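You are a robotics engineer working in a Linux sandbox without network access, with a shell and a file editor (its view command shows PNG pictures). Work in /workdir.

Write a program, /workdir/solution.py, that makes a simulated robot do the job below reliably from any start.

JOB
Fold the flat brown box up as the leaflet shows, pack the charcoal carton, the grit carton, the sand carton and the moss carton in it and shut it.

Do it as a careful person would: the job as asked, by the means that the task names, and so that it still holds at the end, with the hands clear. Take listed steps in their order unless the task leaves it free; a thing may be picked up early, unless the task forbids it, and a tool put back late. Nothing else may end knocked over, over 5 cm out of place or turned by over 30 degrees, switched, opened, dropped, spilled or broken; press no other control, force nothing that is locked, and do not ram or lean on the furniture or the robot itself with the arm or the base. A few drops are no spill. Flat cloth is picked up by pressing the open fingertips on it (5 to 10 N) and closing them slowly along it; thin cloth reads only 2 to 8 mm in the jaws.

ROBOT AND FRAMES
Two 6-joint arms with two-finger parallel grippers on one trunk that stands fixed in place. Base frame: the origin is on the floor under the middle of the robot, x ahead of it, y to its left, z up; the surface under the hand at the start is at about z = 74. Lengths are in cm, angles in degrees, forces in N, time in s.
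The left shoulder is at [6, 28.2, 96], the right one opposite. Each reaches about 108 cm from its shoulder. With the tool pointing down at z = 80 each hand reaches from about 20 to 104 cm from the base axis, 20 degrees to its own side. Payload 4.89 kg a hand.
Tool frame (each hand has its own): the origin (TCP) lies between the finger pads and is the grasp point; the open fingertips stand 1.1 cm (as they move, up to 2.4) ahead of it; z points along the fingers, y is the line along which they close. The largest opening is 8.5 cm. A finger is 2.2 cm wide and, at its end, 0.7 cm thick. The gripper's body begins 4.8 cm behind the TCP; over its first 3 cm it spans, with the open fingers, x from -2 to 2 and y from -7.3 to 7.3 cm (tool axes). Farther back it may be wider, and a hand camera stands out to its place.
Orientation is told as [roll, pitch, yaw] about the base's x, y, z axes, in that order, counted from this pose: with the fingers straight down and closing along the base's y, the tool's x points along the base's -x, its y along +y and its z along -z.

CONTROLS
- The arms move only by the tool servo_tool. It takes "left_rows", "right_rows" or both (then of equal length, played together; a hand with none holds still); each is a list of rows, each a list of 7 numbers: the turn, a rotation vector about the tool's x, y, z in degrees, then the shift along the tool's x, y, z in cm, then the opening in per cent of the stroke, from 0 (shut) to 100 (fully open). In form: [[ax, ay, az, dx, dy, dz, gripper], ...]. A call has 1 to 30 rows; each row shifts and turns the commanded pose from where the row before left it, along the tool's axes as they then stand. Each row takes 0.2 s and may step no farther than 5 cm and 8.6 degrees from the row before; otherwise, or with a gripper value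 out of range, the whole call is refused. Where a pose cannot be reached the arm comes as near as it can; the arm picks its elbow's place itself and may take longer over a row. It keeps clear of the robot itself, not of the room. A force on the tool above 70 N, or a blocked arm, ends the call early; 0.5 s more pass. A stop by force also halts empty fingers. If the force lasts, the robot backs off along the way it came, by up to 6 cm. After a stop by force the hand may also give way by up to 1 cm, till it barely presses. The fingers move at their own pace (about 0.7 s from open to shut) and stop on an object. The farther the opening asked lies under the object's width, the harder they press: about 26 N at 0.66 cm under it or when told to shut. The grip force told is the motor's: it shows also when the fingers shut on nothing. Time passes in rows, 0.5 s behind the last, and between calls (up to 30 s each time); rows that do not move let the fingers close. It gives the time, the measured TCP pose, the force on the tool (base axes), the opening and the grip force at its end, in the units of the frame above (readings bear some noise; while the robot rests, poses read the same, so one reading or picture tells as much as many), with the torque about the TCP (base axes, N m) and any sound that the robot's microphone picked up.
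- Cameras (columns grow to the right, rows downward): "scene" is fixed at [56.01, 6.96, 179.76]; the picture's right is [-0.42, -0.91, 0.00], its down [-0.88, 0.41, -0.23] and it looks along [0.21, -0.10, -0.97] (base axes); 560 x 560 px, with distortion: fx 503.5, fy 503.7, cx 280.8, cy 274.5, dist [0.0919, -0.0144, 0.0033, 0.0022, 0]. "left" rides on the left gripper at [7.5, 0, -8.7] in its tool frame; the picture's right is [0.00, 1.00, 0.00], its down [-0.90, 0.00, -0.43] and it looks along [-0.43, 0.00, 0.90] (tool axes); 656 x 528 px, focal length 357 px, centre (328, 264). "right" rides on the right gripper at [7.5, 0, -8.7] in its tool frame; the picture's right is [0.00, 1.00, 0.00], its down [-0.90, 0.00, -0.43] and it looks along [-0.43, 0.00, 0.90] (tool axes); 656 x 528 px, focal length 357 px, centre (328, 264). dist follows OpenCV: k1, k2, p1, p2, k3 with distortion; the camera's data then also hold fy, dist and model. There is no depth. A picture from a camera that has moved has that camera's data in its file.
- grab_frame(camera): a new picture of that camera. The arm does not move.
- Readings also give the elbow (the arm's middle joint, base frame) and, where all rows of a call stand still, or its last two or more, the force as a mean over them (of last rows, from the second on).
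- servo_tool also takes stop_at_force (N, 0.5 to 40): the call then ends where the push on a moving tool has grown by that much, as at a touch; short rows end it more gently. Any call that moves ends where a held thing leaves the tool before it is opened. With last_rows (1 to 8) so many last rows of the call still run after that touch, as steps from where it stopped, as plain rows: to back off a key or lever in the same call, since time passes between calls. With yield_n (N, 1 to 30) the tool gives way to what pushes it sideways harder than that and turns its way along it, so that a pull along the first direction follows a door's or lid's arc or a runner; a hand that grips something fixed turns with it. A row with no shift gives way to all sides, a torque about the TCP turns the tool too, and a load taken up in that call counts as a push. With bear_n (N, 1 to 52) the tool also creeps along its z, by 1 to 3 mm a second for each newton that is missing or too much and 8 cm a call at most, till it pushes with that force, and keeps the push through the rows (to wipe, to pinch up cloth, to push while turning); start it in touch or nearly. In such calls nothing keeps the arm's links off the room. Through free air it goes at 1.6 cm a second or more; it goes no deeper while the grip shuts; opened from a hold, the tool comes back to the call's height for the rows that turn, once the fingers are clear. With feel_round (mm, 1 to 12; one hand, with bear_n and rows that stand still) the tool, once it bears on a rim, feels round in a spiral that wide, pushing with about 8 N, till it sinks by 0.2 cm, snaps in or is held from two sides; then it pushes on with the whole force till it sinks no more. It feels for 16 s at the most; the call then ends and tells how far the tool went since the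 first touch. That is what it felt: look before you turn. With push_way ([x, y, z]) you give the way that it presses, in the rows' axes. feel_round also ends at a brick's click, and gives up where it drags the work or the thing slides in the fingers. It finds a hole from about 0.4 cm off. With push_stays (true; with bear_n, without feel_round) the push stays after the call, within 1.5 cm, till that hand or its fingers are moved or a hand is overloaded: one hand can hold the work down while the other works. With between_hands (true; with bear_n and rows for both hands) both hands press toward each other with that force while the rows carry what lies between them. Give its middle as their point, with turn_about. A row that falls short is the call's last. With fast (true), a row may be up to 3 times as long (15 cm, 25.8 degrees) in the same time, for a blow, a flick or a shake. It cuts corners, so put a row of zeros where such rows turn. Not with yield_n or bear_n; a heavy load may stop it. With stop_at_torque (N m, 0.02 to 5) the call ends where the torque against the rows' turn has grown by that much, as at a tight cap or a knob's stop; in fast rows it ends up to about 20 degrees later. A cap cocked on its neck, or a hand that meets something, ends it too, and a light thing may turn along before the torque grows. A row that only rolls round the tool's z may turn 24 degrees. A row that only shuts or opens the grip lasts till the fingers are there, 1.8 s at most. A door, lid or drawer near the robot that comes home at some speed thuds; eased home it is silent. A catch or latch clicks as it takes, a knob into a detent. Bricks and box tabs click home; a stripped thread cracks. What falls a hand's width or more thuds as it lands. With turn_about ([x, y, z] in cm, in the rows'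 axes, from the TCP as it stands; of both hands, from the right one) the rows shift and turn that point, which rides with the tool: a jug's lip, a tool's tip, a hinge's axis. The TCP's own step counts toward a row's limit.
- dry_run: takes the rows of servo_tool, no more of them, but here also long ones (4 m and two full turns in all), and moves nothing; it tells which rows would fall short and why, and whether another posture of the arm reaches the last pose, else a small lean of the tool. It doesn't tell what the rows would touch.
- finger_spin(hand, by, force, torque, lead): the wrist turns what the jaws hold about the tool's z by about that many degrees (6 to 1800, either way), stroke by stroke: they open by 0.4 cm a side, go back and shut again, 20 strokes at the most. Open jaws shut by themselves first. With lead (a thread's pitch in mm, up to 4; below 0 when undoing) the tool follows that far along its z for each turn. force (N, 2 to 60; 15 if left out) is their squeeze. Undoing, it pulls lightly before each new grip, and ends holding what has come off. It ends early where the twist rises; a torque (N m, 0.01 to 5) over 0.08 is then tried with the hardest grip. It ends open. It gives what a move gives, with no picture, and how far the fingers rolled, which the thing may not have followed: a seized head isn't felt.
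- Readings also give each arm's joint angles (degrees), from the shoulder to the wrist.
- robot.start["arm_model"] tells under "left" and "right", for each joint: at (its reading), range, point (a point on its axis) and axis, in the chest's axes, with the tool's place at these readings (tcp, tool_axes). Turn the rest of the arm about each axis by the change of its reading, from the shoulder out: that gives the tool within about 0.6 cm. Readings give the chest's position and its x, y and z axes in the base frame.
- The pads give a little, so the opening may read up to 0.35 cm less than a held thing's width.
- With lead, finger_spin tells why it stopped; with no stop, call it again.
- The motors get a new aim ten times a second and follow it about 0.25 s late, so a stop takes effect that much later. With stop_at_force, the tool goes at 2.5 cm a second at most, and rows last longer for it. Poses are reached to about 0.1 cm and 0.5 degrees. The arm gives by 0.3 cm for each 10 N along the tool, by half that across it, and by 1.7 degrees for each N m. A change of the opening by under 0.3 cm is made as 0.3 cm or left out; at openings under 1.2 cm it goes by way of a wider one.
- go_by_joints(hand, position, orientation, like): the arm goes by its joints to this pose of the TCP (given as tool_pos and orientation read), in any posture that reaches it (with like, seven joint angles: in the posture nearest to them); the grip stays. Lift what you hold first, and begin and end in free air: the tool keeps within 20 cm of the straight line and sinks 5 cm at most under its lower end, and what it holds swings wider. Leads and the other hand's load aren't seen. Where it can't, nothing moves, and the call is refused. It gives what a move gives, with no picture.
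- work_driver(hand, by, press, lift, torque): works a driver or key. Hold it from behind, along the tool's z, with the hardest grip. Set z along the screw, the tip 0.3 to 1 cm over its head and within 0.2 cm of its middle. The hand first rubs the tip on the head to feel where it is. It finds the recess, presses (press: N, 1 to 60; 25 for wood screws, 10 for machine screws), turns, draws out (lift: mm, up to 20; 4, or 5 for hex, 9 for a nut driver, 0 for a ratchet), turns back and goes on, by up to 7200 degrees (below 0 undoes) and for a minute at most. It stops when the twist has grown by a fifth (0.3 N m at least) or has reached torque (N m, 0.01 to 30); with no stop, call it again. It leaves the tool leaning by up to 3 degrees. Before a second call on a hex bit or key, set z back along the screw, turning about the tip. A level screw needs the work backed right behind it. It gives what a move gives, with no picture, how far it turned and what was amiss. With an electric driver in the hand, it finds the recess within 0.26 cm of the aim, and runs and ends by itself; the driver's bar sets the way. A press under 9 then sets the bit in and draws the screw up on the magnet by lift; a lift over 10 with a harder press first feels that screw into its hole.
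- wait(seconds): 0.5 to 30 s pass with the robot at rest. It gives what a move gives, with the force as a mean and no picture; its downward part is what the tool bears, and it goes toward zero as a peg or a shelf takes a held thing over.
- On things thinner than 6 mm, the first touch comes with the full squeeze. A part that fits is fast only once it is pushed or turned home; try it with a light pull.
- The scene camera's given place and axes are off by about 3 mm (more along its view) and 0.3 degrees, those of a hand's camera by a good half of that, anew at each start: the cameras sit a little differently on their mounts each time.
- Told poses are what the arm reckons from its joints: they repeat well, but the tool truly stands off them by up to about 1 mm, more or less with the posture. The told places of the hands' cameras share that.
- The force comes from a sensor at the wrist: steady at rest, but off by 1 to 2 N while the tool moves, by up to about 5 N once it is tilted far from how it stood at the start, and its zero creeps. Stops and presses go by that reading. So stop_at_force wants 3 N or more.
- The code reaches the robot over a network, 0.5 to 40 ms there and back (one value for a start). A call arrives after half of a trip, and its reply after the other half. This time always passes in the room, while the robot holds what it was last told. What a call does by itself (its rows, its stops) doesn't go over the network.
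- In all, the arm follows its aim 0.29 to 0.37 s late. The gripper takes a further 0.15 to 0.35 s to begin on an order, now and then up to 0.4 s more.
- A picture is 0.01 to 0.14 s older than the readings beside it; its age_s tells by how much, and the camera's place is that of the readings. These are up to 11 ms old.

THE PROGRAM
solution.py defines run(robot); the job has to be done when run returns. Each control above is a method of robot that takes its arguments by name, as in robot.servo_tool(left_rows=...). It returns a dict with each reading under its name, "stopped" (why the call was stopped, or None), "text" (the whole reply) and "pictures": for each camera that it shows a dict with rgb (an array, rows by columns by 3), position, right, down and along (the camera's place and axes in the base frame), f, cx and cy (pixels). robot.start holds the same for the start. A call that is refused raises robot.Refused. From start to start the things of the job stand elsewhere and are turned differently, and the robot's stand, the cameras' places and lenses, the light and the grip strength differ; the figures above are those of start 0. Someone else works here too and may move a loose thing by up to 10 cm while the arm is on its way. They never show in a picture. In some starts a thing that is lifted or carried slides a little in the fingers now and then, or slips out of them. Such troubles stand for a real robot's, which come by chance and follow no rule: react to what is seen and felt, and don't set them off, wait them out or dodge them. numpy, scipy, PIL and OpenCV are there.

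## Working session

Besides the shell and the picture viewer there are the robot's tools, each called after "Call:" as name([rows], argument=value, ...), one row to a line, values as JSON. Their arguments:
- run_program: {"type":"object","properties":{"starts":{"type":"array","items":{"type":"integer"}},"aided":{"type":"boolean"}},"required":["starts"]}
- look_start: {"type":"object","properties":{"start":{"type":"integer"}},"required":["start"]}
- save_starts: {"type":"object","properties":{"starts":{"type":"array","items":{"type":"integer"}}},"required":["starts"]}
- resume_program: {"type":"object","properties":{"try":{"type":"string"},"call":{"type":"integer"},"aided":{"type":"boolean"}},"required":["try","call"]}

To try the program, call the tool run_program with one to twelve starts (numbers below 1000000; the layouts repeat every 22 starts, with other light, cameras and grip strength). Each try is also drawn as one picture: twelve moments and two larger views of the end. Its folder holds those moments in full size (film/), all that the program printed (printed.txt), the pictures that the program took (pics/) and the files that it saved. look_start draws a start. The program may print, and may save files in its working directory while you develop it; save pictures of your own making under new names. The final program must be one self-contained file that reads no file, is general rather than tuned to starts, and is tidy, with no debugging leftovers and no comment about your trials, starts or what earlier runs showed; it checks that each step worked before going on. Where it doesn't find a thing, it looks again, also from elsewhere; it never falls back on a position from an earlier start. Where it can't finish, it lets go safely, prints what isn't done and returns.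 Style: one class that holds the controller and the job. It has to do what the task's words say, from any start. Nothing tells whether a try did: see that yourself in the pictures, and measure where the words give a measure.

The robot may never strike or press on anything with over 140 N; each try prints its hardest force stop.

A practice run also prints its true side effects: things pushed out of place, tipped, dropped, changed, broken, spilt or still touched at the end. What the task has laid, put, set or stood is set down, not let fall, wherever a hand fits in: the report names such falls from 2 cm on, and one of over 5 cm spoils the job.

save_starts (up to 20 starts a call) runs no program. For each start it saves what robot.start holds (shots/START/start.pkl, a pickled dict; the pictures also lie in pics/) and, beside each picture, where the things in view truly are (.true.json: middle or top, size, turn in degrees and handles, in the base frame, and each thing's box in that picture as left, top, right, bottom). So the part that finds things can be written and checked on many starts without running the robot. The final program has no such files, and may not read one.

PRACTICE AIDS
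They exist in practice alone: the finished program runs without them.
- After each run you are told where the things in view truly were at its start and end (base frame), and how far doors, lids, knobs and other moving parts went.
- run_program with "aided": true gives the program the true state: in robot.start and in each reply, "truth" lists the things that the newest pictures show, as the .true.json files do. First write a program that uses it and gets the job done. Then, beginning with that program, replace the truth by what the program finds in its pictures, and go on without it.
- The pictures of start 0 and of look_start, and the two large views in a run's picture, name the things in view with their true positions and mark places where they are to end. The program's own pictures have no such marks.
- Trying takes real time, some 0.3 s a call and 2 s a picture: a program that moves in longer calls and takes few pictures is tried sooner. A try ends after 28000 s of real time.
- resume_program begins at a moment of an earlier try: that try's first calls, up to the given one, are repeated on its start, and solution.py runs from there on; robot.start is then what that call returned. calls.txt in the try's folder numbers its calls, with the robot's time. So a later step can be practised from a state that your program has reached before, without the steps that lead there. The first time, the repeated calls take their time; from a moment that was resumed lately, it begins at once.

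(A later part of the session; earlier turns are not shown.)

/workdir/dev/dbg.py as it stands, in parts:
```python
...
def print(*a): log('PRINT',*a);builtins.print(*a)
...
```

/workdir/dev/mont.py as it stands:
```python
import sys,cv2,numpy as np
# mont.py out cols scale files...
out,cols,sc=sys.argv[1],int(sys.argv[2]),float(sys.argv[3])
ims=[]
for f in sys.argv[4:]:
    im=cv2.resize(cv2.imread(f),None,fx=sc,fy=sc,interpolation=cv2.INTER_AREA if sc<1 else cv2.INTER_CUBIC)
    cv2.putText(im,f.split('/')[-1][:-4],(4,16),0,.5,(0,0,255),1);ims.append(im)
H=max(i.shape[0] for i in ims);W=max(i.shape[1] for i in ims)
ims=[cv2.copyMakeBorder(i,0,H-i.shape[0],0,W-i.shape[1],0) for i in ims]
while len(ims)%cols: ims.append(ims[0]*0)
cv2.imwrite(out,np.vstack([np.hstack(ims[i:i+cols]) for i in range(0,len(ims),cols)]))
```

Call:
run_program(starts=[3311,3312,3313,3314,3315,3316,3317,3318,3319,3320,3321])

```text
start 3311: the program ran to its end; ended at 532 s after 258 calls; force stops 1, the hardest at 70 N; side effects: none; picture: runs/123_start3311/film.png
truly, at the start (base frame, cm): flat brown box middle [76.6, -22.5, 74.2], turned -178.0 degrees; charcoal carton middle [70.9, 14.6, 75.0], turned -111.0 degrees; flat brown box inside top [76.6, -22.7, 74.3], turned -178.0 degrees; grit carton middle [67.0, 1.0, 75.0], turned -38.0 degrees; sand carton middle [88.3, 2.6, 75.0], turned -140.0 degrees; moss carton middle [96.5, -10.3, 75.0], turned 151.0 degrees; finial middle [68.2, 23.4, 75.4], turned -90.0 degrees; flat brown box right back ear middle [65.8, -34.2, 74.2], turned to -0.0 degrees (shut 90.0, open 0.0); finial middle [68.2, 28.0, 75.4], turned -90.0 degrees; finial middle [72.8, 23.4, 75.4], turned -90.0 degrees; finial middle [72.8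, 28.0, 75.4], turned -90.0 degrees; corner post middle [81.8, 26.5, 81.9], turned -90.0 degrees; flat brown box right side middle [65.3, -23.0, 74.2], turned to -0.0 degrees (shut 90.0, open 0.0); flat brown box right lid wing middle [67.3, -45.4, 74.1], turned to -0.0 degrees (shut 90.0, open 0.0); flat brown box back wall middle [77.1, -33.8, 74.2], turned to -0.1 degrees (shut 90.0, open 0.0); corner post middle [86.4, 26.5, 81.9], turned -90.0 degrees
truly, at the end (base frame, cm): flat brown box middle [69.9, -13.1, 74.1], turned -176.0 degrees; flat brown box lid middle [70.0, -13.9, 79.7], turned to 90.9 degrees (shut 90.0, open 0.0); flat brown box wall top middle [69.4, -4.8, 79.4], turned to 91.5 degrees (shut 90.0, open 0.0); flat brown box right lid wing middle [61.7, -14.0, 77.6], turned to 89.8 degrees (shut 90.0, open 0.0); flat brown box right side middle [61.3, -13.7, 76.8], turned to 90.2 degrees (shut 90.0, open 0.0); flat brown box lid flap middle [69.5, -5.6, 77.7], turned to 88.6 degrees (shut 90.0, open 0.0); flat brown box back wall middle [70.5, -21.9, 76.8], turned to 87.5 degrees (shut 90.0, open 0.0); flat brown box right back ear middle [64.7, -21.8, 76.8], turned to 89.5 degrees (shut 90.0, open 0.0); flat brown box left lid wing middle [78.1, -13.0, 77.6], turned to 91.5 degrees (shut 90.0, open 0.0); flat brown box inner wall middle [69.4, -5.2, 76.8], turned to 87.8 degrees (shut 90.0, open 0.0); flat brown box front wall middle [69.4, -4.5, 76.8], turned to 89.5 degrees (shut 90.0, open 0.0); flat brown box right front ear middle [63.7, -5.2, 76.8], turned to 89.6 degrees (shut 90.0, open 0.0); flat brown box left side middle [78.5, -12.6, 76.8], turned to 90.4 degrees (shut 90.0, open 0.0); finial middle [72.8, 23.4, 75.4], turned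 -90.0 degrees
truly, parts that move: flat brown box right back ear turns from 90 (shut) to 0 (open) degrees: -0 at the start, -78.9 to 166.5 on the way, 89.5 at the end; flat brown box right side turns from 90 (shut) to 0 (open) degrees: -0 at the start, -0.6 to 161.2 on the way, 90.2 at the end; flat brown box right lid wing turns from 90 (shut) to 0 (open) degrees: -0 at the start, -0 to 167.1 on the way, 89.8 at the end; flat brown box back wall turns from 90 (shut) to 0 (open) degrees: -0.1 at the start, -0.8 to 90.7 on the way, 87.5 at the end; flat brown box lid turns from 90 (shut) to 0 (open) degrees: 0.1 at the start, -2 to 91.3 on the way, 90.9 at the end; flat brown box left back ear turns from 90 (shut) to 0 (open) degrees: -0 at the start, -78.9 to 165.1 on the way, 87.9 at the end; flat brown box lid flap turns from 90 (shut) to 0 (open) degrees: -0 at the start, -0 to 154.5 on the way, 88.6 at the end; flat brown box inner wall turns from 90 (shut) to 0 (open) degrees: 0 at the start, 0 to 109.1 on the way, 87.8 at the end
Setback: the right hand was held up (stopped in row 4 (left hand): the force on the tool passed its limit at 70 N (the readings are from after the stop); the commanded pose is now the measured one).
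The box is folded, packed and shut.

start 3312: the program ran to its end; ended at 501 s after 239 calls; force stops 0; side effects: none; picture: runs/123_start3312/film.png
truly, at the start (base frame, cm): flat brown box middle [75.6, -23.9, 74.1], turned -152.0 degrees; charcoal carton middle [76.5, 4.8, 75.0], turned 45.0 degrees; flat brown box inside top [75.6, -24.0, 74.3], turned -152.0 degrees; grit carton middle [89.1, 4.7, 75.0], turned -86.0 degrees; sand carton middle [76.5, 17.3, 75.0], turned 6.0 degrees; moss carton middle [97.2, -3.9, 75.0], turned 22.0 degrees; flat brown box right side middle [65.6, -29.2, 74.1], turned to 0.0 degrees (shut 90.0, open 0.0); flat brown box right back ear middle [70.9, -39.1, 74.1], turned to 0.0 degrees (shut 90.0, open 0.0); flat brown box right front ear middle [60.3, -19.3, 74.1], turned to -0.0 degrees (shut 90.0, open 0.0); flat brown box back wall middle [80.9, -33.9, 74.1], turned to -0.0 degrees (shut 90.0, open 0.0); flat brown box front wall middle [70.2, -13.9, 74.1], turned to -0.0 degrees (shut 90.0, open 0.0); flat brown box wall top middle [68.8, -11.2, 74.1], turned to -0.0 degrees (shut 90.0, open 0.0); flat brown box right lid wing middle [77.1, -48.5, 74.1], turned to 0.0 degrees (shut 90.0, open 0.0); flat brown box inner wall middle [67.4, -8.6, 74.1], turned to -0.0 degrees (shut 90.0, open 0.0); flat brown box left side middle [85.5, -18.5, 74.1], turned to 0.0 degrees (shut 90.0, open 0.0); flat brown box lid middle [86.0, -43.4, 74.1], turned to 0.0 degrees (shut 90.0, open 0.0)
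truly, at the end (base frame, cm): flat brown box middle [70.0, -13.2, 74.1], turned -177.0 degrees; flat brown box lid middle [70.0, -14.0, 79.6], turned to 91.5 degrees (shut 90.0, open 0.0); flat brown box wall top middle [69.6, -4.9, 79.5], turned to 90.0 degrees (shut 90.0, open 0.0); flat brown box right lid wing middle [61.8, -13.9, 77.5], turned to 90.6 degrees (shut 90.0, open 0.0); flat brown box right side middle [61.3, -13.6, 76.8], turned to 90.4 degrees (shut 90.0, open 0.0); flat brown box lid flap middle [69.6, -5.7, 77.5], turned to 88.1 degrees (shut 90.0, open 0.0); flat brown box back wall middle [70.3, -22.0, 76.8], turned to 87.5 degrees (shut 90.0, open 0.0); flat brown box right back ear middle [64.6, -21.8, 76.8], turned to 89.5 degrees (shut 90.0, open 0.0); flat brown box left lid wing middle [78.1, -13.2, 77.5], turned to 90.7 degrees (shut 90.0, open 0.0); flat brown box inner wall middle [69.6, -5.3, 76.8], turned to 89.3 degrees (shut 90.0, open 0.0); flat brown box front wall middle [69.6, -4.6, 76.8], turned to 89.5 degrees (shut 90.0, open 0.0); flat brown box right front ear middle [63.9, -5.2, 76.8], turned to 89.6 degrees (shut 90.0, open 0.0); flat brown box left side middle [78.6, -12.9, 76.8], turned to 90.4 degrees (shut 90.0, open 0.0); finial middle [68.2, 23.4, 75.4], turned -90.0 degrees; finial middle [72.8, 23.4, 75.4], turned -90.0 degrees
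truly, parts that move: flat brown box right side turns from 90 (shut) to 0 (open) degrees: 0 at the start, -0.3 to 161.2 on the way, 90.4 at the end; flat brown box right back ear turns from 90 (shut) to 0 (open) degrees: 0 at the start, -78.9 to 166 on the way, 89.5 at the end; flat brown box right front ear turns from 90 (shut) to 0 (open) degrees: -0 at the start, -78.8 to 164.4 on the way, 89.6 at the end; flat brown box back wall turns from 90 (shut) to 0 (open) degrees: -0 at the start, -0.4 to 90.8 on the way, 87.5 at the end; flat brown box front wall turns from 90 (shut) to 0 (open) degrees: -0 at the start, -0 to 90.7 on the way, 89.5 at the end; flat brown box wall top turns from 90 (shut) to 0 (open) degrees: -0 at the start, -0 to 98.3 on the way, 90 at the end; flat brown box right lid wing turns from 90 (shut) to 0 (open) degrees: 0 at the start, 0 to 168.9 on the way, 90.6 at the end; flat brown box inner wall turns from 90 (shut) to 0 (open) degrees: -0 at the start, -0 to 108.7 on the way, 89.3 at the end
The box is folded, packed and shut.

start 3313: the program ran to its end; ended at 462 s after 217 calls; force stops 0; side effects: none; picture: runs/123_start3313/film.png
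truly, at the start (base frame, cm): flat brown box middle [79.4, -14.2, 74.1], turned -149.0 degrees; charcoal carton middle [89.1, 8.3, 75.0], turned 163.0 degrees; flat brown box inside top [79.4, -14.3, 74.3], turned -149.0 degrees; grit carton middle [89.1, 20.1, 75.0], turned 18.0 degrees; sand carton middle [100.5, 17.2, 75.0], turned 0.0 degrees; moss carton middle [71.9, 21.3, 75.0], turned -76.0 degrees; finial middle [68.2, 33.4, 75.4], turned -90.0 degrees; flat brown box right front ear middle [63.9, -10.2, 74.1], turned to -0.0 degrees (shut 90.0, open 0.0); flat brown box right side middle [69.6, -19.9, 74.1], turned to -0.0 degrees (shut 90.0, open 0.0); finial middle [68.2, 38.0, 75.4], turned -90.0 degrees; finial middle [72.8, 33.4, 75.4], turned -90.0 degrees; finial middle [72.8, 38.0, 75.4], turned -90.0 degrees; corner post middle [81.8, 36.5, 81.9], turned -90.0 degrees; flat brown box right back ear middle [75.3, -29.6, 74.1], turned to 0.0 degrees (shut 90.0, open 0.0); flat brown box front wall middle [73.6, -4.4, 74.1], turned to -0.0 degrees (shut 90.0, open 0.0); flat brown box wall top middle [72.1, -1.9, 74.1], turned to -0.0 degrees (shut 90.0, open 0.0)
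truly, at the end (base frame, cm): flat brown box middle [70.2, -7.4, 74.1], turned -180.0 degrees; flat brown box lid middle [70.3, -8.1, 79.5], turned to 91.7 degrees (shut 90.0, open 0.0); flat brown box wall top middle [70.2, 1.0, 79.5], turned to 90.2 degrees (shut 90.0, open 0.0); flat brown box right lid wing middle [62.1, -7.8, 77.5], turned to 90.3 degrees (shut 90.0, open 0.0); flat brown box right side middle [61.6, -7.5, 76.8], turned to 90.1 degrees (shut 90.0, open 0.0); flat brown box lid flap middle [70.2, 0.1, 77.4], turned to 87.9 degrees (shut 90.0, open 0.0); flat brown box back wall middle [70.3, -16.2, 76.8], turned to 87.6 degrees (shut 90.0, open 0.0); flat brown box right back ear middle [64.6, -15.8, 76.8], turned to 89.5 degrees (shut 90.0, open 0.0); flat brown box left lid wing middle [78.4, -7.7, 77.5], turned to 92.1 degrees (shut 90.0, open 0.0); flat brown box inner wall middle [70.2, 0.6, 76.8], turned to 89.0 degrees (shut 90.0, open 0.0); flat brown box front wall middle [70.2, 1.3, 76.8], turned to 89.5 degrees (shut 90.0, open 0.0); flat brown box right front ear middle [64.5, 0.9, 76.8], turned to 89.6 degrees (shut 90.0, open 0.0); flat brown box left side middle [78.9, -7.3, 76.8], turned to 90.2 degrees (shut 90.0, open 0.0)
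truly, parts that move: flat brown box right front ear turns from 90 (shut) to 0 (open) degrees: -0 at the start, -78.9 to 166.6 on the way, 89.6 at the end; flat brown box right side turns from 90 (shut) to 0 (open) degrees: -0 at the start, -0.5 to 161.3 on the way, 90.1 at the end; flat brown box right back ear turns from 90 (shut) to 0 (open) degrees: 0 at the start, -78.9 to 165 on the way, 89.5 at the end; flat brown box front wall turns from 90 (shut) to 0 (open) degrees: -0 at the start, -0 to 90.6 on the way, 89.5 at the end; flat brown box wall top turns from 90 (shut) to 0 (open) degrees: -0 at the start, -0 to 98.4 on the way, 90.2 at the end; flat brown box right lid wing turns from 90 (shut) to 0 (open) degrees: 0 at the start, -0.1 to 167.8 on the way, 90.3 at the end; flat brown box inner wall turns from 90 (shut) to 0 (open) degrees: -0 at the start, -0 to 109.1 on the way, 89 at the end; flat brown box left front ear turns from 90 (shut) to 0 (open) degrees: -0 at the start, -78.9 to 165.5 on the way, 89.6 at the end
The box is folded, packed and shut.

start 3314: the program ran to its end; ended at 492 s after 230 calls; force stops 0; side effects: none; picture: runs/123_start3314/film.png
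truly, at the start (base frame, cm): flat brown box middle [79.9, -12.8, 74.1], turned 163.0 degrees; charcoal carton middle [65.7, 4.9, 75.0], turned -163.0 degrees; flat brown box inside top [79.9, -13.0, 74.3], turned 163.0 degrees; grit carton middle [65.9, 15.0, 75.0], turned -28.0 degrees; sand carton middle [82.9, 14.9, 75.0], turned 45.0 degrees; moss carton middle [95.4, 14.9, 75.0], turned 51.0 degrees; flat brown box right back ear middle [65.8, -20.2, 74.1], turned to 0.0 degrees (shut 90.0, open 0.0); flat brown box right lid wing middle [63.5, -31.2, 74.1], turned to 0.0 degrees (shut 90.0, open 0.0); finial middle [68.2, 33.4, 75.4], turned -90.0 degrees; finial middle [68.2, 38.0, 75.4], turned -90.0 degrees; flat brown box right side middle [69.1, -9.5, 74.1], turned to -0.0 degrees (shut 90.0, open 0.0); finial middle [72.8, 33.4, 75.4], turned -90.0 degrees; flat brown box back wall middle [76.6, -23.7, 74.1], turned to -0.0 degrees (shut 90.0, open 0.0); flat brown box lid middle [73.4, -34.0, 74.1], turned to 0.0 degrees (shut 90.0, open 0.0); finial middle [72.8, 38.0, 75.4], turned -90.0 degrees; corner post middle [81.8, 36.5, 81.9], turned -90.0 degrees
truly, at the end (base frame, cm): flat brown box middle [69.8, -6.0, 74.1], turned 180.0 degrees; flat brown box lid middle [69.8, -6.7, 79.7], turned to 91.0 degrees (shut 90.0, open 0.0); flat brown box wall top middle [69.8, 2.4, 79.5], turned to 84.5 degrees (shut 90.0, open 0.0); flat brown box right lid wing middle [61.6, -6.3, 77.6], turned to 89.9 degrees (shut 90.0, open 0.0); flat brown box right side middle [61.1, -5.9, 76.8], turned to 90.0 degrees (shut 90.0, open 0.0); flat brown box lid flap middle [69.8, 1.6, 77.7], turned to 88.6 degrees (shut 90.0, open 0.0); flat brown box back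 wall middle [69.7, -14.7, 76.8], turned to 87.5 degrees (shut 90.0, open 0.0); flat brown box right back ear middle [64.0, -14.3, 76.8], turned to 89.5 degrees (shut 90.0, open 0.0); flat brown box left lid wing middle [77.9, -6.3, 77.6], turned to 91.3 degrees (shut 90.0, open 0.0); flat brown box inner wall middle [69.8, 2.0, 76.9], turned to 94.7 degrees (shut 90.0, open 0.0); flat brown box front wall middle [69.8, 2.7, 76.8], turned to 89.5 degrees (shut 90.0, open 0.0); flat brown box right front ear middle [64.1, 2.4, 76.8], turned to 89.6 degrees (shut 90.0, open 0.0); flat brown box left side middle [78.4, -6.0, 76.8], turned to 90.2 degrees (shut 90.0, open 0.0)
truly, parts that move: flat brown box right back ear turns from 90 (shut) to 0 (open) degrees: 0 at the start, -78.8 to 165.4 on the way, 89.5 at the end; flat brown box right lid wing turns from 90 (shut) to 0 (open) degrees: 0 at the start, 0 to 167.2 on the way, 89.9 at the end; flat brown box right side turns from 90 (shut) to 0 (open) degrees: -0 at the start, -0.2 to 161.2 on the way, 90 at the end; flat brown box back wall turns from 90 (shut) to 0 (open) degrees: -0 at the start, -0.4 to 90.9 on the way, 87.5 at the end; flat brown box lid turns from 90 (shut) to 0 (open) degrees: 0 at the start, -2.4 to 91.5 on the way, 91 at the end; flat brown box right front ear turns from 90 (shut) to 0 (open) degrees: -0 at the start, -78.9 to 164.6 on the way, 89.6 at the end; flat brown box lid flap turns from 90 (shut) to 0 (open) degrees: 0 at the start, 0 to 153.3 on the way, 88.6 at the end; flat brown box left lid wing turns from 90 (shut) to 0 (open) degrees: 0 at the start, 0 to 169.9 on the way, 91.3 at the end
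The box is folded, packed and shut.

start 3315: the program ran to its end; ended at 522 s after 254 calls; force stops 0; side effects: none; picture: runs/123_start3315/film.png
truly, at the start (base frame, cm): flat brown box middle [77.3, -26.6, 74.1], turned 164.0 degrees; charcoal carton middle [72.6, 2.4, 75.0], turned 73.0 degrees; flat brown box inside top [77.2, -26.8, 74.3], turned 164.0 degrees; grit carton middle [83.2, 16.6, 75.0], turned 156.0 degrees; sand carton middle [86.4, 3.0, 75.0], turned -106.0 degrees; moss carton middle [93.0, 15.2, 75.0], turned 97.0 degrees; finial middle [68.2, 23.4, 75.4], turned -90.0 degrees; finial middle [68.2, 28.0, 75.4], turned -90.0 degrees; finial middle [72.8, 23.4, 75.4], turned -90.0 degrees; corner post middle [81.8, 26.5, 81.9], turned -90.0 degrees; finial middle [72.8, 28.0, 75.4], turned -90.0 degrees; corner post middle [86.4, 26.5, 81.9], turned -90.0 degrees; flat brown box right side middle [66.4, -23.4, 74.1], turned to 0.0 degrees (shut 90.0, open 0.0); flat brown box right back ear middle [63.3, -34.2, 74.1], turned to 0.0 degrees (shut 90.0, open 0.0); flat brown box right front ear middle [69.6, -12.6, 74.1], turned to -0.0 degrees (shut 90.0, open 0.0); top frame middle [72.2, 42.2, 74.5], turned -90.0 degrees
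truly, at the end (base frame, cm): flat brown box middle [69.5, -13.6, 74.1], turned -176.0 degrees; flat brown box lid middle [69.6, -14.3, 79.6], turned to 91.3 degrees (shut 90.0, open 0.0); flat brown box wall top middle [68.9, -5.2, 79.5], turned to 90.0 degrees (shut 90.0, open 0.0); flat brown box right lid wing middle [61.4, -14.5, 77.5], turned to 89.7 degrees (shut 90.0, open 0.0); flat brown box right side middle [60.9, -14.2, 76.8], turned to 90.0 degrees (shut 90.0, open 0.0); flat brown box lid flap middle [69.0, -6.0, 77.6], turned to 88.2 degrees (shut 90.0, open 0.0); flat brown box back wall middle [70.1, -22.3, 76.8], turned to 87.5 degrees (shut 90.0, open 0.0); flat brown box right back ear middle [64.4, -22.3, 76.8], turned to 89.5 degrees (shut 90.0, open 0.0); flat brown box left lid wing middle [77.7, -13.3, 77.5], turned to 90.7 degrees (shut 90.0, open 0.0); flat brown box inner wall middle [69.0, -5.6, 76.8], turned to 89.3 degrees (shut 90.0, open 0.0); flat brown box front wall middle [68.9, -4.9, 76.8], turned to 89.5 degrees (shut 90.0, open 0.0); flat brown box right front ear middle [63.2, -5.6, 76.8], turned to 89.6 degrees (shut 90.0, open 0.0); flat brown box left side middle [78.2, -12.9, 76.8], turned to 90.2 degrees (shut 90.0, open 0.0); leaflet middle [110.6, -15.6, 87.3], turned -76.0 degrees
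truly, parts that move: flat brown box right side turns from 90 (shut) to 0 (open) degrees: 0 at the start, -0.3 to 161.2 on the way, 90 at the end; flat brown box right back ear turns from 90 (shut) to 0 (open) degrees: 0 at the start, -78.9 to 166.5 on the way, 89.5 at the end; flat brown box right front ear turns from 90 (shut) to 0 (open) degrees: -0 at the start, -78.9 to 165.7 on the way, 89.6 at the end; flat brown box back wall turns from 90 (shut) to 0 (open) degrees: -0 at the start, -0.6 to 90.8 on the way, 87.5 at the end; flat brown box left back ear turns from 90 (shut) to 0 (open) degrees: 0 at the start, -78.8 to 166.2 on the way, 89.5 at the end; flat brown box lid turns from 90 (shut) to 0 (open) degrees: 0 at the start, -2.1 to 91.8 on the way, 91.3 at the end; flat brown box right lid wing turns from 90 (shut) to 0 (open) degrees: 0 at the start, 0 to 167.1 on the way, 89.7 at the end; flat brown box left lid wing turns from 90 (shut) to 0 (open) degrees: 0 at the start, 0 to 168.7 on the way, 90.7 at the end
The box is folded, packed and shut.

start 3316: the program ran to its end; ended at 500 s after 233 calls; force stops 0; side effects: none; picture: runs/123_start3316/film.png
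truly, at the start (base frame, cm): flat brown box middle [84.3, -21.4, 74.1], turned -164.0 degrees; charcoal carton middle [81.0, 21.8, 75.0], turned 58.0 degrees; flat brown box inside top [84.4, -21.6, 74.3], turned -164.0 degrees; grit carton middle [100.2, 4.5, 75.0], turned -124.0 degrees; sand carton middle [84.1, 13.8, 75.0], turned 9.0 degrees; moss carton middle [74.4, 10.2, 75.0], turned 6.0 degrees; finial middle [73.2, 28.4, 75.4], turned -90.0 degrees; flat brown box right side middle [73.4, -24.5, 74.1], turned to -0.0 degrees (shut 90.0, open 0.0); finial middle [73.2, 33.0, 75.4], turned -90.0 degrees; flat brown box right front ear middle [70.4, -13.6, 74.1], turned to -0.0 degrees (shut 90.0, open 0.0); finial middle [77.8, 28.4, 75.4], turned -90.0 degrees; flat brown box right back ear middle [76.4, -35.3, 74.1], turned to 0.0 degrees (shut 90.0, open 0.0); finial middle [77.8, 33.0, 75.4], turned -90.0 degrees; corner post middle [86.8, 31.5, 81.9], turned -90.0 degrees; flat brown box inner wall middle [79.7, -4.8, 74.1], turned to -0.0 degrees (shut 90.0, open 0.0); flat brown box right lid wing middle [80.5, -45.8, 74.1], turned to 0.0 degrees (shut 90.0, open 0.0)
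truly, at the end (base frame, cm): flat brown box middle [74.8, -9.1, 74.1], turned 179.0 degrees; flat brown box lid middle [74.8, -9.8, 79.8], turned to 90.2 degrees (shut 90.0, open 0.0); flat brown box wall top middle [74.9, -0.7, 79.5], turned to 90.3 degrees (shut 90.0, open 0.0); flat brown box right lid wing middle [66.6, -9.3, 77.7], turned to 89.7 degrees (shut 90.0, open 0.0); flat brown box lid flap middle [74.9, -1.5, 77.9], turned to 89.1 degrees (shut 90.0, open 0.0); flat brown box right side middle [66.2, -9.0, 76.8], turned to 90.2 degrees (shut 90.0, open 0.0); flat brown box back wall middle [74.7, -17.8, 76.8], turned to 87.5 degrees (shut 90.0, open 0.0); flat brown box right back ear middle [69.0, -17.3, 76.8], turned to 89.5 degrees (shut 90.0, open 0.0); flat brown box left lid wing middle [83.0, -9.5, 77.7], turned to 91.9 degrees (shut 90.0, open 0.0); flat brown box inner wall middle [74.9, -1.1, 76.8], turned to 88.9 degrees (shut 90.0, open 0.0); flat brown box front wall middle [74.9, -0.4, 76.8], turned to 89.5 degrees (shut 90.0, open 0.0); flat brown box right front ear middle [69.2, -0.7, 76.8], turned to 89.6 degrees (shut 90.0, open 0.0); flat brown box left side middle [83.5, -9.2, 76.8], turned to 90.3 degrees (shut 90.0, open 0.0); leaflet middle [116.3, -30.9, 87.3], turned -76.0 degrees
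truly, parts that move: flat brown box right side turns from 90 (shut) to 0 (open) degrees: -0 at the start, -0.7 to 161.3 on the way, 90.2 at the end; flat brown box right front ear turns from 90 (shut) to 0 (open) degrees: -0 at the start, -78.9 to 166.3 on the way, 89.6 at the end; flat brown box right back ear turns from 90 (shut) to 0 (open) degrees: 0 at the start, -78.9 to 163.6 on the way, 89.5 at the end; flat brown box inner wall turns from 90 (shut) to 0 (open) degrees: -0 at the start, -0 to 109.5 on the way, 88.9 at the end; flat brown box right lid wing turns from 90 (shut) to 0 (open) degrees: 0 at the start, -0.2 to 166.9 on the way, 89.7 at the end; flat brown box back wall turns from 90 (shut) to 0 (open) degrees: -0 at the start, -0.7 to 90.8 on the way, 87.5 at the end; flat brown box lid turns from 90 (shut) to 0 (open) degrees: 0 at the start, -2 to 91.1 on the way, 90.2 at the end; flat brown box wall top turns from 90 (shut) to 0 (open) degrees: -0 at the start, -0 to 98.3 on the way, 90.3 at the end
The box is folded, packed and shut.

start 3317: the program ran to its end; ended at 466 s after 212 calls; force stops 0; side effects: none; picture: runs/123_start3317/film.png
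truly, at the start (base frame, cm): flat brown box middle [80.2, -7.4, 74.2], turned 174.0 degrees; charcoal carton middle [66.5, 17.3, 75.0], turned 89.0 degrees; flat brown box inside top [80.2, -7.6, 74.3], turned 174.0 degrees; grit carton middle [83.5, 19.6, 75.0], turned -45.0 degrees; sand carton middle [81.2, 35.5, 75.0], turned -126.0 degrees; moss carton middle [99.5, 21.8, 75.0], turned -151.0 degrees; flat brown box right back ear middle [67.8, -17.5, 74.2], turned to -0.0 degrees (shut 90.0, open 0.0); corner post middle [81.8, 46.5, 81.9], turned -90.0 degrees; finial middle [68.2, 43.4, 75.4], turned -90.0 degrees; finial middle [72.8, 43.4, 75.4], turned -90.0 degrees; finial middle [68.2, 48.0, 75.4], turned -90.0 degrees; flat brown box right side middle [68.9, -6.3, 74.2], turned to -0.0 degrees (shut 90.0, open 0.0); finial middle [72.8, 48.0, 75.4], turned -90.0 degrees; flat brown box right lid wing middle [67.8, -28.7, 74.1], turned to -0.0 degrees (shut 90.0, open 0.0); corner post middle [86.4, 46.5, 81.9], turned -90.0 degrees; flat brown box back wall middle [79.1, -18.7, 74.2], turned to -0.1 degrees (shut 90.0, open 0.0)
truly, at the end (base frame, cm): flat brown box middle [70.1, -0.5, 74.1], turned -180.0 degrees; flat brown box lid middle [70.1, -1.2, 79.6], turned to 91.2 degrees (shut 90.0, open 0.0); flat brown box wall top middle [70.1, 7.8, 79.5], turned to 84.3 degrees (shut 90.0, open 0.0); flat brown box right lid wing middle [62.0, -0.9, 77.6], turned to 90.7 degrees (shut 90.0, open 0.0); flat brown box right side middle [61.5, -0.6, 76.8], turned to 90.1 degrees (shut 90.0, open 0.0); flat brown box lid flap middle [70.1, 7.0, 77.6], turned to 88.3 degrees (shut 90.0, open 0.0); flat brown box back wall middle [70.2, -9.3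, 76.8], turned to 87.5 degrees (shut 90.0, open 0.0); flat brown box right back ear middle [64.5, -8.9, 76.8], turned to 89.5 degrees (shut 90.0, open 0.0); flat brown box left lid wing middle [78.3, -0.8, 77.6], turned to 90.9 degrees (shut 90.0, open 0.0); flat brown box inner wall middle [70.1, 7.5, 76.9], turned to 94.9 degrees (shut 90.0, open 0.0); flat brown box front wall middle [70.1, 8.2, 76.8], turned to 89.5 degrees (shut 90.0, open 0.0); flat brown box right front ear middle [64.4, 7.8, 76.8], turned to 89.6 degrees (shut 90.0, open 0.0); flat brown box left side middle [78.8, -0.5, 76.8], turned to 90.1 degrees (shut 90.0, open 0.0)
truly, parts that move: flat brown box right back ear turns from 90 (shut) to 0 (open) degrees: -0 at the start, -78.9 to 166.1 on the way, 89.5 at the end; flat brown box right side turns from 90 (shut) to 0 (open) degrees: -0 at the start, -0.1 to 161.2 on the way, 90.1 at the end; flat brown box right lid wing turns from 90 (shut) to 0 (open) degrees: -0 at the start, -0.1 to 168.7 on the way, 90.7 at the end; flat brown box back wall turns from 90 (shut) to 0 (open) degrees: -0.1 at the start, -0.6 to 90.7 on the way, 87.5 at the end; flat brown box lid flap turns from 90 (shut) to 0 (open) degrees: -0 at the start, -0 to 154.9 on the way, 88.3 at the end; flat brown box right front ear turns from 90 (shut) to 0 (open) degrees: 0 at the start, -78.8 to 165.4 on the way, 89.6 at the end; flat brown box lid turns from 90 (shut) to 0 (open) degrees: 0.1 at the start, -2.8 to 91.7 on the way, 91.2 at the end; flat brown box inner wall turns from 90 (shut) to 0 (open) degrees: 0 at the start, 0 to 109.5 on the way, 94.9 at the end
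The box is folded, packed and shut.

start 3318: the program ran to its end; ended at 471 s after 229 calls; force stops 0; side effects: none; picture: runs/123_start3318/film.png
truly, at the start (base frame, cm): flat brown box middle [76.5, -12.6, 74.2], turned -164.0 degrees; charcoal carton middle [69.4, 27.1, 75.0], turned 163.0 degrees; flat brown box inside top [76.6, -12.8, 74.3], turned -164.0 degrees; grit carton middle [75.4, 13.1, 75.0], turned 120.0 degrees; sand carton middle [95.3, 8.2, 75.0], turned -163.0 degrees; moss carton middle [102.7, 16.0, 75.0], turned -178.0 degrees; finial middle [68.2, 33.4, 75.4], turned -90.0 degrees; finial middle [68.2, 38.0, 75.4], turned -90.0 degrees; finial middle [72.8, 33.4, 75.4], turned -90.0 degrees; finial middle [72.8, 38.0, 75.4], turned -90.0 degrees; corner post middle [81.8, 36.5, 81.9], turned -90.0 degrees; corner post middle [86.4, 36.5, 81.9], turned -90.0 degrees; top frame middle [72.2, 52.2, 74.5], turned -90.0 degrees; flat brown box right side middle [65.6, -15.6, 74.2], turned to -0.0 degrees (shut 90.0, open 0.0); flat brown box right back ear middle [68.7, -26.5, 74.2], turned to -0.0 degrees (shut 90.0, open 0.0); corner post middle [91.0, 36.5, 81.9], turned -90.0 degrees
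truly, at the end (base frame, cm): flat brown box middle [70.1, -5.8, 74.1], turned -179.0 degrees; flat brown box lid middle [70.1, -6.5, 79.6], turned to 91.5 degrees (shut 90.0, open 0.0); flat brown box wall top middle [70.0, 2.5, 79.4], turned to 90.9 degrees (shut 90.0, open 0.0); flat brown box right lid wing middle [61.9, -6.3, 77.5], turned to 89.7 degrees (shut 90.0, open 0.0); flat brown box right side middle [61.5, -5.9, 76.8], turned to 89.8 degrees (shut 90.0, open 0.0); flat brown box lid flap middle [70.0, 1.7, 77.5], turned to 88.1 degrees (shut 90.0, open 0.0); flat brown box back wall middle [70.2, -14.6, 76.8], turned to 87.5 degrees (shut 90.0, open 0.0); flat brown box right back ear middle [64.5, -14.2, 76.8], turned to 89.5 degrees (shut 90.0, open 0.0); flat brown box left lid wing middle [78.3, -6.0, 77.5], turned to 91.2 degrees (shut 90.0, open 0.0); flat brown box inner wall middle [70.0, 2.2, 76.8], turned to 88.3 degrees (shut 90.0, open 0.0); flat brown box front wall middle [70.0, 2.9, 76.8], turned to 89.5 degrees (shut 90.0, open 0.0); flat brown box right front ear middle [64.3, 2.5, 76.8], turned to 89.6 degrees (shut 90.0, open 0.0); flat brown box left side middle [78.8, -5.7, 76.8], turned to 89.7 degrees (shut 90.0, open 0.0)
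truly, parts that move: flat brown box right side turns from 90 (shut) to 0 (open) degrees: -0 at the start, -0.5 to 161.2 on the way, 89.8 at the end; flat brown box right back ear turns from 90 (shut) to 0 (open) degrees: -0 at the start, -78.8 to 166.3 on the way, 89.5 at the end; flat brown box right lid wing turns from 90 (shut) to 0 (open) degrees: -0 at the start, -0 to 167.6 on the way, 89.7 at the end; flat brown box inner wall turns from 90 (shut) to 0 (open) degrees: 0 at the start, 0 to 109.7 on the way, 88.3 at the end; flat brown box lid turns from 90 (shut) to 0 (open) degrees: 0.1 at the start, -2.4 to 91.9 on the way, 91.5 at the end; flat brown box wall top turns from 90 (shut) to 0 (open) degrees: -0 at the start, -0 to 97.6 on the way, 90.9 at the end; flat brown box front wall turns from 90 (shut) to 0 (open) degrees: 0 at the start, 0 to 90.5 on the way, 89.5 at the end; flat brown box left front ear turns from 90 (shut) to 0 (open) degrees: 0 at the start, -78.9 to 166.9 on the way, 89.6 at the end
The box is folded, packed and shut.

start 3319: the program ran to its end; ended at 506 s after 238 calls; force stops 0; side effects: none; picture: runs/123_start3319/film.png
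truly, at the start (base frame, cm): flat brown box middle [84.6, -5.8, 74.2], turned 158.0 degrees; charcoal carton middle [64.1, 4.2, 75.0], turned 83.0 degrees; flat brown box inside top [84.6, -6.0, 74.3], turned 158.0 degrees; grit carton middle [76.2, 22.7, 75.0], turned -15.0 degrees; sand carton middle [93.7, 24.8, 75.0], turned 40.0 degrees; moss carton middle [66.7, 25.7, 75.0], turned -156.0 degrees; finial middle [68.2, 43.4, 75.4], turned -90.0 degrees; flat brown box right back ear middle [70.0, -12.1, 74.2], turned to -0.0 degrees (shut 90.0, open 0.0); flat brown box right lid wing middle [66.9, -22.9, 74.1], turned to -0.0 degrees (shut 90.0, open 0.0); finial middle [72.8, 43.4, 75.4], turned -90.0 degrees; finial middle [68.2, 48.0, 75.4], turned -90.0 degrees; corner post middle [81.8, 46.5, 81.9], turned -90.0 degrees; flat brown box right side middle [74.1, -1.7, 74.2], turned to -0.0 degrees (shut 90.0, open 0.0); finial middle [72.8, 48.0, 75.4], turned -90.0 degrees; flat brown box right front ear middle [78.3, 8.8, 74.2], turned to 0.0 degrees (shut 90.0, open 0.0); corner post middle [86.4, 46.5, 81.9], turned -90.0 degrees
truly, at the end (base frame, cm): flat brown box middle [70.0, 1.1, 74.1], turned 180.0 degrees; flat brown box lid middle [70.0, 0.3, 79.7], turned to 90.7 degrees (shut 90.0, open 0.0); flat brown box wall top middle [70.0, 9.4, 79.5], turned to 89.9 degrees (shut 90.0, open 0.0); flat brown box right lid wing middle [61.9, 0.8, 77.7], turned to 90.6 degrees (shut 90.0, open 0.0); flat brown box lid flap middle [70.0, 8.6, 77.8], turned to 88.7 degrees (shut 90.0, open 0.0); flat brown box right side middle [61.4, 1.1, 76.8], turned to 90.2 degrees (shut 90.0, open 0.0); flat brown box back wall middle [70.0, -7.7, 76.8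], turned to 87.5 degrees (shut 90.0, open 0.0); flat brown box right back ear middle [64.3, -7.3, 76.8], turned to 89.5 degrees (shut 90.0, open 0.0); flat brown box left lid wing middle [78.2, 0.7, 77.7], turned to 91.8 degrees (shut 90.0, open 0.0); flat brown box inner wall middle [70.0, 9.0, 76.8], turned to 89.3 degrees (shut 90.0, open 0.0); flat brown box front wall middle [70.0, 9.8, 76.8], turned to 89.5 degrees (shut 90.0, open 0.0); flat brown box right front ear middle [64.3, 9.4, 76.8], turned to 89.6 degrees (shut 90.0, open 0.0); flat brown box left side middle [78.7, 1.1, 76.8], turned to 90.2 degrees (shut 90.0, open 0.0)
truly, parts that move: flat brown box right back ear turns from 90 (shut) to 0 (open) degrees: -0 at the start, -78.9 to 162.8 on the way, 89.5 at the end; flat brown box right lid wing turns from 90 (shut) to 0 (open) degrees: -0 at the start, -0.1 to 168.5 on the way, 90.6 at the end; flat brown box right side turns from 90 (shut) to 0 (open) degrees: -0 at the start, -0.7 to 161.6 on the way, 90.2 at the end; flat brown box right front ear turns from 90 (shut) to 0 (open) degrees: 0 at the start, -78.9 to 166 on the way, 89.6 at the end; flat brown box lid flap turns from 90 (shut) to 0 (open) degrees: -0 at the start, -0 to 153.6 on the way, 88.7 at the end; flat brown box lid turns from 90 (shut) to 0 (open) degrees: 0.1 at the start, -2.8 to 91.4 on the way, 90.7 at the end; flat brown box left lid wing turns from 90 (shut) to 0 (open) degrees: -0 at the start, -0 to 170.8 on the way, 91.8 at the end; flat brown box front wall turns from 90 (shut) to 0 (open) degrees: 0 at the start, -0.1 to 90.6 on the way, 89.5 at the end
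The box is folded, packed and shut.

start 3320: the program ran to its end; ended at 528 s after 258 calls; force stops 0; side effects: none; picture: runs/123_start3320/film.png
truly, at the start (base frame, cm): flat brown box middle [75.9, -31.0, 74.2], turned -177.0 degrees; charcoal carton middle [63.8, -2.9, 75.0], turned -47.0 degrees; flat brown box inside top [75.9, -31.1, 74.3], turned -177.0 degrees; grit carton middle [82.0, 2.2, 75.0], turned 167.0 degrees; sand carton middle [72.8, 3.0, 75.0], turned 132.0 degrees; moss carton middle [91.8, 7.9, 75.0], turned -104.0 degrees; flat brown box right back ear middle [65.2, -42.8, 74.2], turned to -0.0 degrees (shut 90.0, open 0.0); flat brown box right side middle [64.6, -31.6, 74.2], turned to -0.0 degrees (shut 90.0, open 0.0); flat brown box back wall middle [76.5, -42.3, 74.2], turned to -0.1 degrees (shut 90.0, open 0.0); flat brown box right lid wing middle [66.9, -54.0, 74.1], turned to -0.0 degrees (shut 90.0, open 0.0); flat brown box right front ear middle [63.9, -20.4, 74.2], turned to 0.0 degrees (shut 90.0, open 0.0); finial middle [68.2, 23.4, 75.4], turned -90.0 degrees; flat brown box lid middle [77.1, -53.1, 74.1], turned to 0.1 degrees (shut 90.0, open 0.0); finial middle [72.8, 23.4, 75.4], turned -90.0 degrees; finial middle [68.2, 28.0, 75.4], turned -90.0 degrees; corner post middle [81.8, 26.5, 81.9], turned -90.0 degrees
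truly, at the end (base frame, cm): flat brown box middle [70.1, -13.3, 74.1], turned -177.0 degrees; flat brown box lid middle [70.1, -14.0, 79.6], turned to 91.7 degrees (shut 90.0, open 0.0); flat brown box wall top middle [69.7, -4.9, 79.5], turned to 87.5 degrees (shut 90.0, open 0.0); flat brown box right lid wing middle [61.9, -14.0, 77.5], turned to 89.6 degrees (shut 90.0, open 0.0); flat brown box right side middle [61.5, -13.7, 76.8], turned to 90.1 degrees (shut 90.0, open 0.0); flat brown box lid flap middle [69.7, -5.7, 77.5], turned to 87.9 degrees (shut 90.0, open 0.0); flat brown box back wall middle [70.6, -22.0, 76.8], turned to 87.6 degrees (shut 90.0, open 0.0); flat brown box right back ear middle [64.8, -21.9, 76.8], turned to 89.5 degrees (shut 90.0, open 0.0); flat brown box inner wall middle [69.7, -5.3, 76.9], turned to 91.7 degrees (shut 90.0, open 0.0); flat brown box left lid wing middle [78.3, -13.2, 77.5], turned to 90.6 degrees (shut 90.0, open 0.0); flat brown box front wall middle [69.6, -4.6, 76.8], turned to 89.5 degrees (shut 90.0, open 0.0); flat brown box right front ear middle [64.0, -5.2, 76.8], turned to 89.6 degrees (shut 90.0, open 0.0); flat brown box left side middle [78.7, -12.8, 76.8], turned to 90.1 degrees (shut 90.0, open 0.0); finial middle [68.2, 23.4, 75.4], turned -90.0 degrees; finial middle [72.8, 23.4, 75.4], turned -90.0 degrees
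truly, parts that move: flat brown box right back ear turns from 90 (shut) to 0 (open) degrees: -0 at the start, -78.9 to 166.3 on the way, 89.5 at the end; flat brown box right side turns from 90 (shut) to 0 (open) degrees: -0 at the start, -0.2 to 161.5 on the way, 90.1 at the end; flat brown box back wall turns from 90 (shut) to 0 (open) degrees: -0.1 at the start, -0.7 to 90.8 on the way, 87.6 at the end; flat brown box right lid wing turns from 90 (shut) to 0 (open) degrees: -0 at the start, -0 to 167.3 on the way, 89.6 at the end; flat brown box right front ear turns from 90 (shut) to 0 (open) degrees: 0 at the start, -78.9 to 166.3 on the way, 89.6 at the end; flat brown box lid turns from 90 (shut) to 0 (open) degrees: 0.1 at the start, -2 to 92 on the way, 91.7 at the end; flat brown box left side turns from 90 (shut) to 0 (open) degrees: -0 at the start, -0 to 161.4 on the way, 90.1 at the end; flat brown box left back ear turns from 90 (shut) to 0 (open) degrees: -0 at the start, -78.9 to 166.4 on the way, 88.4 at the end
The box is folded, packed and shut.

start 3321: the program ran to its end; ended at 481 s after 232 calls; force stops 0; side effects: none; picture: runs/123_start3321/film.png
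truly, at the start (base frame, cm): flat brown box middle [81.3, -23.6, 74.1], turned 179.0 degrees; charcoal carton middle [81.1, 16.0, 75.0], turned -110.0 degrees; flat brown box inside top [81.3, -23.7, 74.3], turned 179.0 degrees; grit carton middle [74.2, 5.7, 75.0], turned 140.0 degrees; sand carton middle [101.5, 10.6, 75.0], turned 119.0 degrees; moss carton middle [88.4, 5.2, 75.0], turned -83.0 degrees; flat brown box right side middle [70.0, -23.4, 74.1], turned to -0.0 degrees (shut 90.0, open 0.0); flat brown box right back ear middle [69.8, -34.6, 74.1], turned to 0.0 degrees (shut 90.0, open 0.0); finial middle [68.2, 28.4, 75.4], turned -90.0 degrees; flat brown box right front ear middle [70.2, -12.1, 74.1], turned to -0.0 degrees (shut 90.0, open 0.0); finial middle [68.2, 33.0, 75.4], turned -90.0 degrees; flat brown box right lid wing middle [70.6, -45.8, 74.1], turned to 0.0 degrees (shut 90.0, open 0.0); flat brown box back wall middle [81.1, -34.9, 74.1], turned to -0.0 degrees (shut 90.0, open 0.0); finial middle [72.8, 28.4, 75.4], turned -90.0 degrees; flat brown box front wall middle [81.5, -12.3, 74.1], turned to -0.0 degrees (shut 90.0, open 0.0); corner post middle [81.8, 31.5, 81.9], turned -90.0 degrees
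truly, at the end (base frame, cm): flat brown box middle [70.3, -13.5, 74.1], turned -177.0 degrees; flat brown box lid middle [70.4, -14.2, 79.7], turned to 91.0 degrees (shut 90.0, open 0.0); flat brown box wall top middle [69.9, -5.2, 79.5], turned to 90.1 degrees (shut 90.0, open 0.0); flat brown box right lid wing middle [62.2, -14.2, 77.6], turned to 89.9 degrees (shut 90.0, open 0.0); flat brown box right side middle [61.7, -13.9, 76.8], turned to 90.3 degrees (shut 90.0, open 0.0); flat brown box lid flap middle [69.9, -6.0, 77.7], turned to 88.5 degrees (shut 90.0, open 0.0); flat brown box back wall middle [70.8, -22.3, 76.8], turned to 87.5 degrees (shut 90.0, open 0.0); flat brown box right back ear middle [65.1, -22.1, 76.8], turned to 89.5 degrees (shut 90.0, open 0.0); flat brown box left lid wing middle [78.5, -13.4, 77.6], turned to 90.6 degrees (shut 90.0, open 0.0); flat brown box inner wall middle [69.9, -5.5, 76.8], turned to 89.2 degrees (shut 90.0, open 0.0); flat brown box front wall middle [69.9, -4.8, 76.8], turned to 89.5 degrees (shut 90.0, open 0.0); flat brown box right front ear middle [64.2, -5.5, 76.8], turned to 89.6 degrees (shut 90.0, open 0.0); flat brown box left side middle [79.0, -13.1, 76.8], turned to 89.6 degrees (shut 90.0, open 0.0); leaflet middle [110.0, -29.6, 87.3], turned -87.0 degrees
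truly, parts that move: flat brown box right side turns from 90 (shut) to 0 (open) degrees: -0 at the start, -0.2 to 161.3 on the way, 90.3 at the end; flat brown box right back ear turns from 90 (shut) to 0 (open) degrees: 0 at the start, -78.9 to 164.2 on the way, 89.5 at the end; flat brown box right front ear turns from 90 (shut) to 0 (open) degrees: -0 at the start, -78.8 to 166.2 on the way, 89.6 at the end; flat brown box right lid wing turns from 90 (shut) to 0 (open) degrees: 0 at the start, 0 to 167.7 on the way, 89.9 at the end; flat brown box back wall turns from 90 (shut) to 0 (open) degrees: -0 at the start, -0.6 to 90.8 on the way, 87.5 at the end; flat brown box front wall turns from 90 (shut) to 0 (open) degrees: -0 at the start, -0 to 90.5 on the way, 89.5 at the end; flat brown box lid turns from 90 (shut) to 0 (open) degrees: 0 at the start, -2.1 to 91.6 on the way, 91 at the end; flat brown box inner wall turns from 90 (shut) to 0 (open) degrees: -0 at the start, -0 to 109.2 on the way, 89.2 at the end
The box is folded, packed and shut.
```

```bash
cd /workdir/dev; python3 mont.py a.png 4 0.5 $(for d in ../runs/123_*; do ls $d/pics/*_left.png | tail -3 | head -1; done); python3 mont.py b.png 4 0.5 $(for d in ../runs/123_*; do ls $d/pics/*_left.png | tail -2 | head -1; done)
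python3 - <<'E'
import glob
for d in sorted(glob.glob('/workdir/runs/12[23]_*')):
    L=[l.split()[-1] for l in open(d+'/calls.txt')]
    s=''.join('g' if x=='grab_frame' else 's' for x in L)
    import re
    out=[]
    for m in re.finditer(r'g+|s+',s):
        t=m.group()
        out.append(('S' if len(t)>=3 else '.') if t[0]=='g' else str(len(t)))
    print(d[-4:],' '.join(out))
E
```

```text
3300 1 S 1 . 1 . 3 S 4 . 17 . 7 . 5 . 7 . 30 . 4 . 10 . 25 . 3 S 1 . 6 S 1 . 8 S 1 . 8 S 1 . 8 S 1 . 8 S 1 . 8 S 11 . 1 .
3301 1 S 1 . 1 . 3 S 4 . 17 . 7 . 5 . 7 . 34 . 4 . 10 . 25 . 3 S 1 . 8 S 1 . 7 S 1 . 7 S 1 . 8 S 1 . 8 S 2 . 9 S 1 . 8 S 11 . 1 .
3302 1 S 1 . 1 . 1 . 8 S 3 S 3 S 4 . 17 . 7 . 5 . 7 . 31 . 4 . 10 . 25 . 3 S 1 . 8 S 1 . 8 S 1 . 8 S 1 . 8 S 1 . 8 S 11 . 1 .
3303 1 S 1 . 1 . 1 . 8 S 3 S 2 S 4 . 17 . 7 . 5 . 7 . 30 . 4 . 10 . 5 . 25 . 3 S 1 . 8 S 1 . 8 S 1 . 8 S 1 . 7 S 1 . 8 S 11 . 1 .
3304 1 S 1 . 1 . 3 S 2 S 4 . 17 . 7 . 5 . 7 . 30 . 4 . 10 . 25 . 3 S 1 . 8 S 2 . 9 S 1 . 8 S 1 . 8 S 1 . 8 S 11 . 1 .
3305 1 S 1 . 1 . 1 . 8 S 3 S 2 S 4 . 17 . 7 . 5 . 7 . 34 . 4 . 10 . 5 . 26 . 3 S 1 . 8 S 1 . 8 S 1 . 8 S 1 . 8 S 11 . 1 .
3306 1 S 1 . 1 . 3 S 3 S 4 . 17 . 7 . 5 . 7 . 30 . 4 . 10 . 25 . 3 S 1 . 8 S 1 . 7 S 1 . 8 S 1 . 8 S 1 . 8 S 11 . 1 .
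3307 1 S 1 . 1 . 1 . 8 S 3 S 2 S 4 . 17 . 7 . 5 . 7 . 30 . 4 . 10 . 25 . 3 S 1 . 8 S 1 . 7 S 1 . 8 S 1 . 8 S 1 . 8 S 1 . 8 S 11 . 1 .
3308 1 S 1 . 1 . 3 S 2 S 4 . 18 . 7 . 5 . 7 . 30 . 4 . 10 . 24 . 3 S 1 . 8 S 1 . 8 S 1 . 8 S 1 . 8 S 11 . 1 .
3309 1 S 1 . 1 . 1 . 8 S 3 S 4 . 18 . 7 . 5 . 7 . 30 . 4 . 10 . 5 . 24 . 3 S 1 . 8 S 1 . 8 S 1 . 8 S 1 . 8 S 11 . 1 .
3310 1 S 1 . 1 . 3 S 4 . 17 . 7 . 5 . 7 . 31 . 4 . 10 . 25 . 3 S 1 . 8 S 1 . 8 S 1 . 8 S 1 . 8 S 1 . 8 S 11 . 1 .
3311 1 S 1 S 1 S 1 . 1 . 1 . 8 S 2 S 4 . 9 S 4 . 17 . 7 . 5 . 7 . 30 . 4 . 10 . 5 . 25 . 3 S 1 . 8 S 1 . 8 S 1 . 8 S 2 . 9 S 11 . 1 .
3312 1 S 1 . 1 . 3 S 2 S 4 . 17 . 7 . 5 . 7 . 30 . 4 . 10 . 5 . 26 . 3 S 1 . 8 S 1 . 8 S 1 . 8 S 1 . 8 S 2 . 9 S 11 . 1 .
3313 1 S 1 . 1 . 3 S 3 S 4 . 17 . 7 . 5 . 7 . 30 . 4 . 10 . 25 . 3 S 1 . 8 S 1 . 8 S 1 . 8 S 1 . 8 S 11 . 1 .
3314 1 S 1 . 1 . 1 . 8 S 3 S 3 S 4 . 17 . 7 . 5 . 7 . 30 . 4 . 10 . 25 . 3 S 1 . 8 S 1 . 8 S 1 . 8 S 1 . 8 S 11 . 1 .
3315 1 S 1 . 1 . 1 . 8 S 1 S 3 S 3 S 4 . 17 . 7 . 5 . 7 . 30 . 4 . 10 . 5 . 26 . 3 S 1 . 8 S 1 . 8 S 1 . 7 S 1 . 8 S 1 . 8 S 11 . 1 .
3316 1 S 1 . 1 . 3 S 2 S 4 . 17 . 7 . 5 . 7 . 30 . 4 . 10 . 25 . 3 S 1 . 8 S 2 . 9 S 2 . 9 S 1 . 8 S 1 . 8 S 11 . 1 .
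3317 1 S 1 . 1 . 3 S 4 . 17 . 7 . 5 . 7 . 30 . 4 . 10 . 26 . 3 S 1 . 8 S 1 . 8 S 1 . 8 S 1 . 8 S 11 . 1 .
3318 1 S 1 . 1 . 3 S 2 S 4 . 17 . 7 . 5 . 7 . 30 . 4 . 10 . 25 . 3 S 1 . 8 S 1 . 8 S 1 . 8 S 1 . 8 S 1 . 8 S 11 . 1 .
3319 1 S 1 . 1 . 1 . 8 S 3 S 3 S 2 S 4 . 19 . 7 . 5 . 7 . 30 . 4 . 10 . 26 . 3 S 1 . 8 S 1 . 8 S 1 . 8 S 1 . 8 S 11 . 1 .
3320 1 S 1 . 1 . 1 . 8 S 1 . 8 S 3 S 4 . 17 . 7 . 5 . 7 . 30 . 4 . 10 . 5 . 26 . 3 S 1 . 8 S 1 . 8 S 1 . 8 S 1 . 8 S 1 . 8 S 11 . 1 .
3321 1 S 1 . 1 . 3 S 4 . 17 . 7 . 5 . 7 . 30 . 4 . 10 . 5 . 26 . 3 S 1 . 8 S 1 . 8 S 1 . 8 S 1 . 8 S 1 . 8 S 11 . 1 .
```

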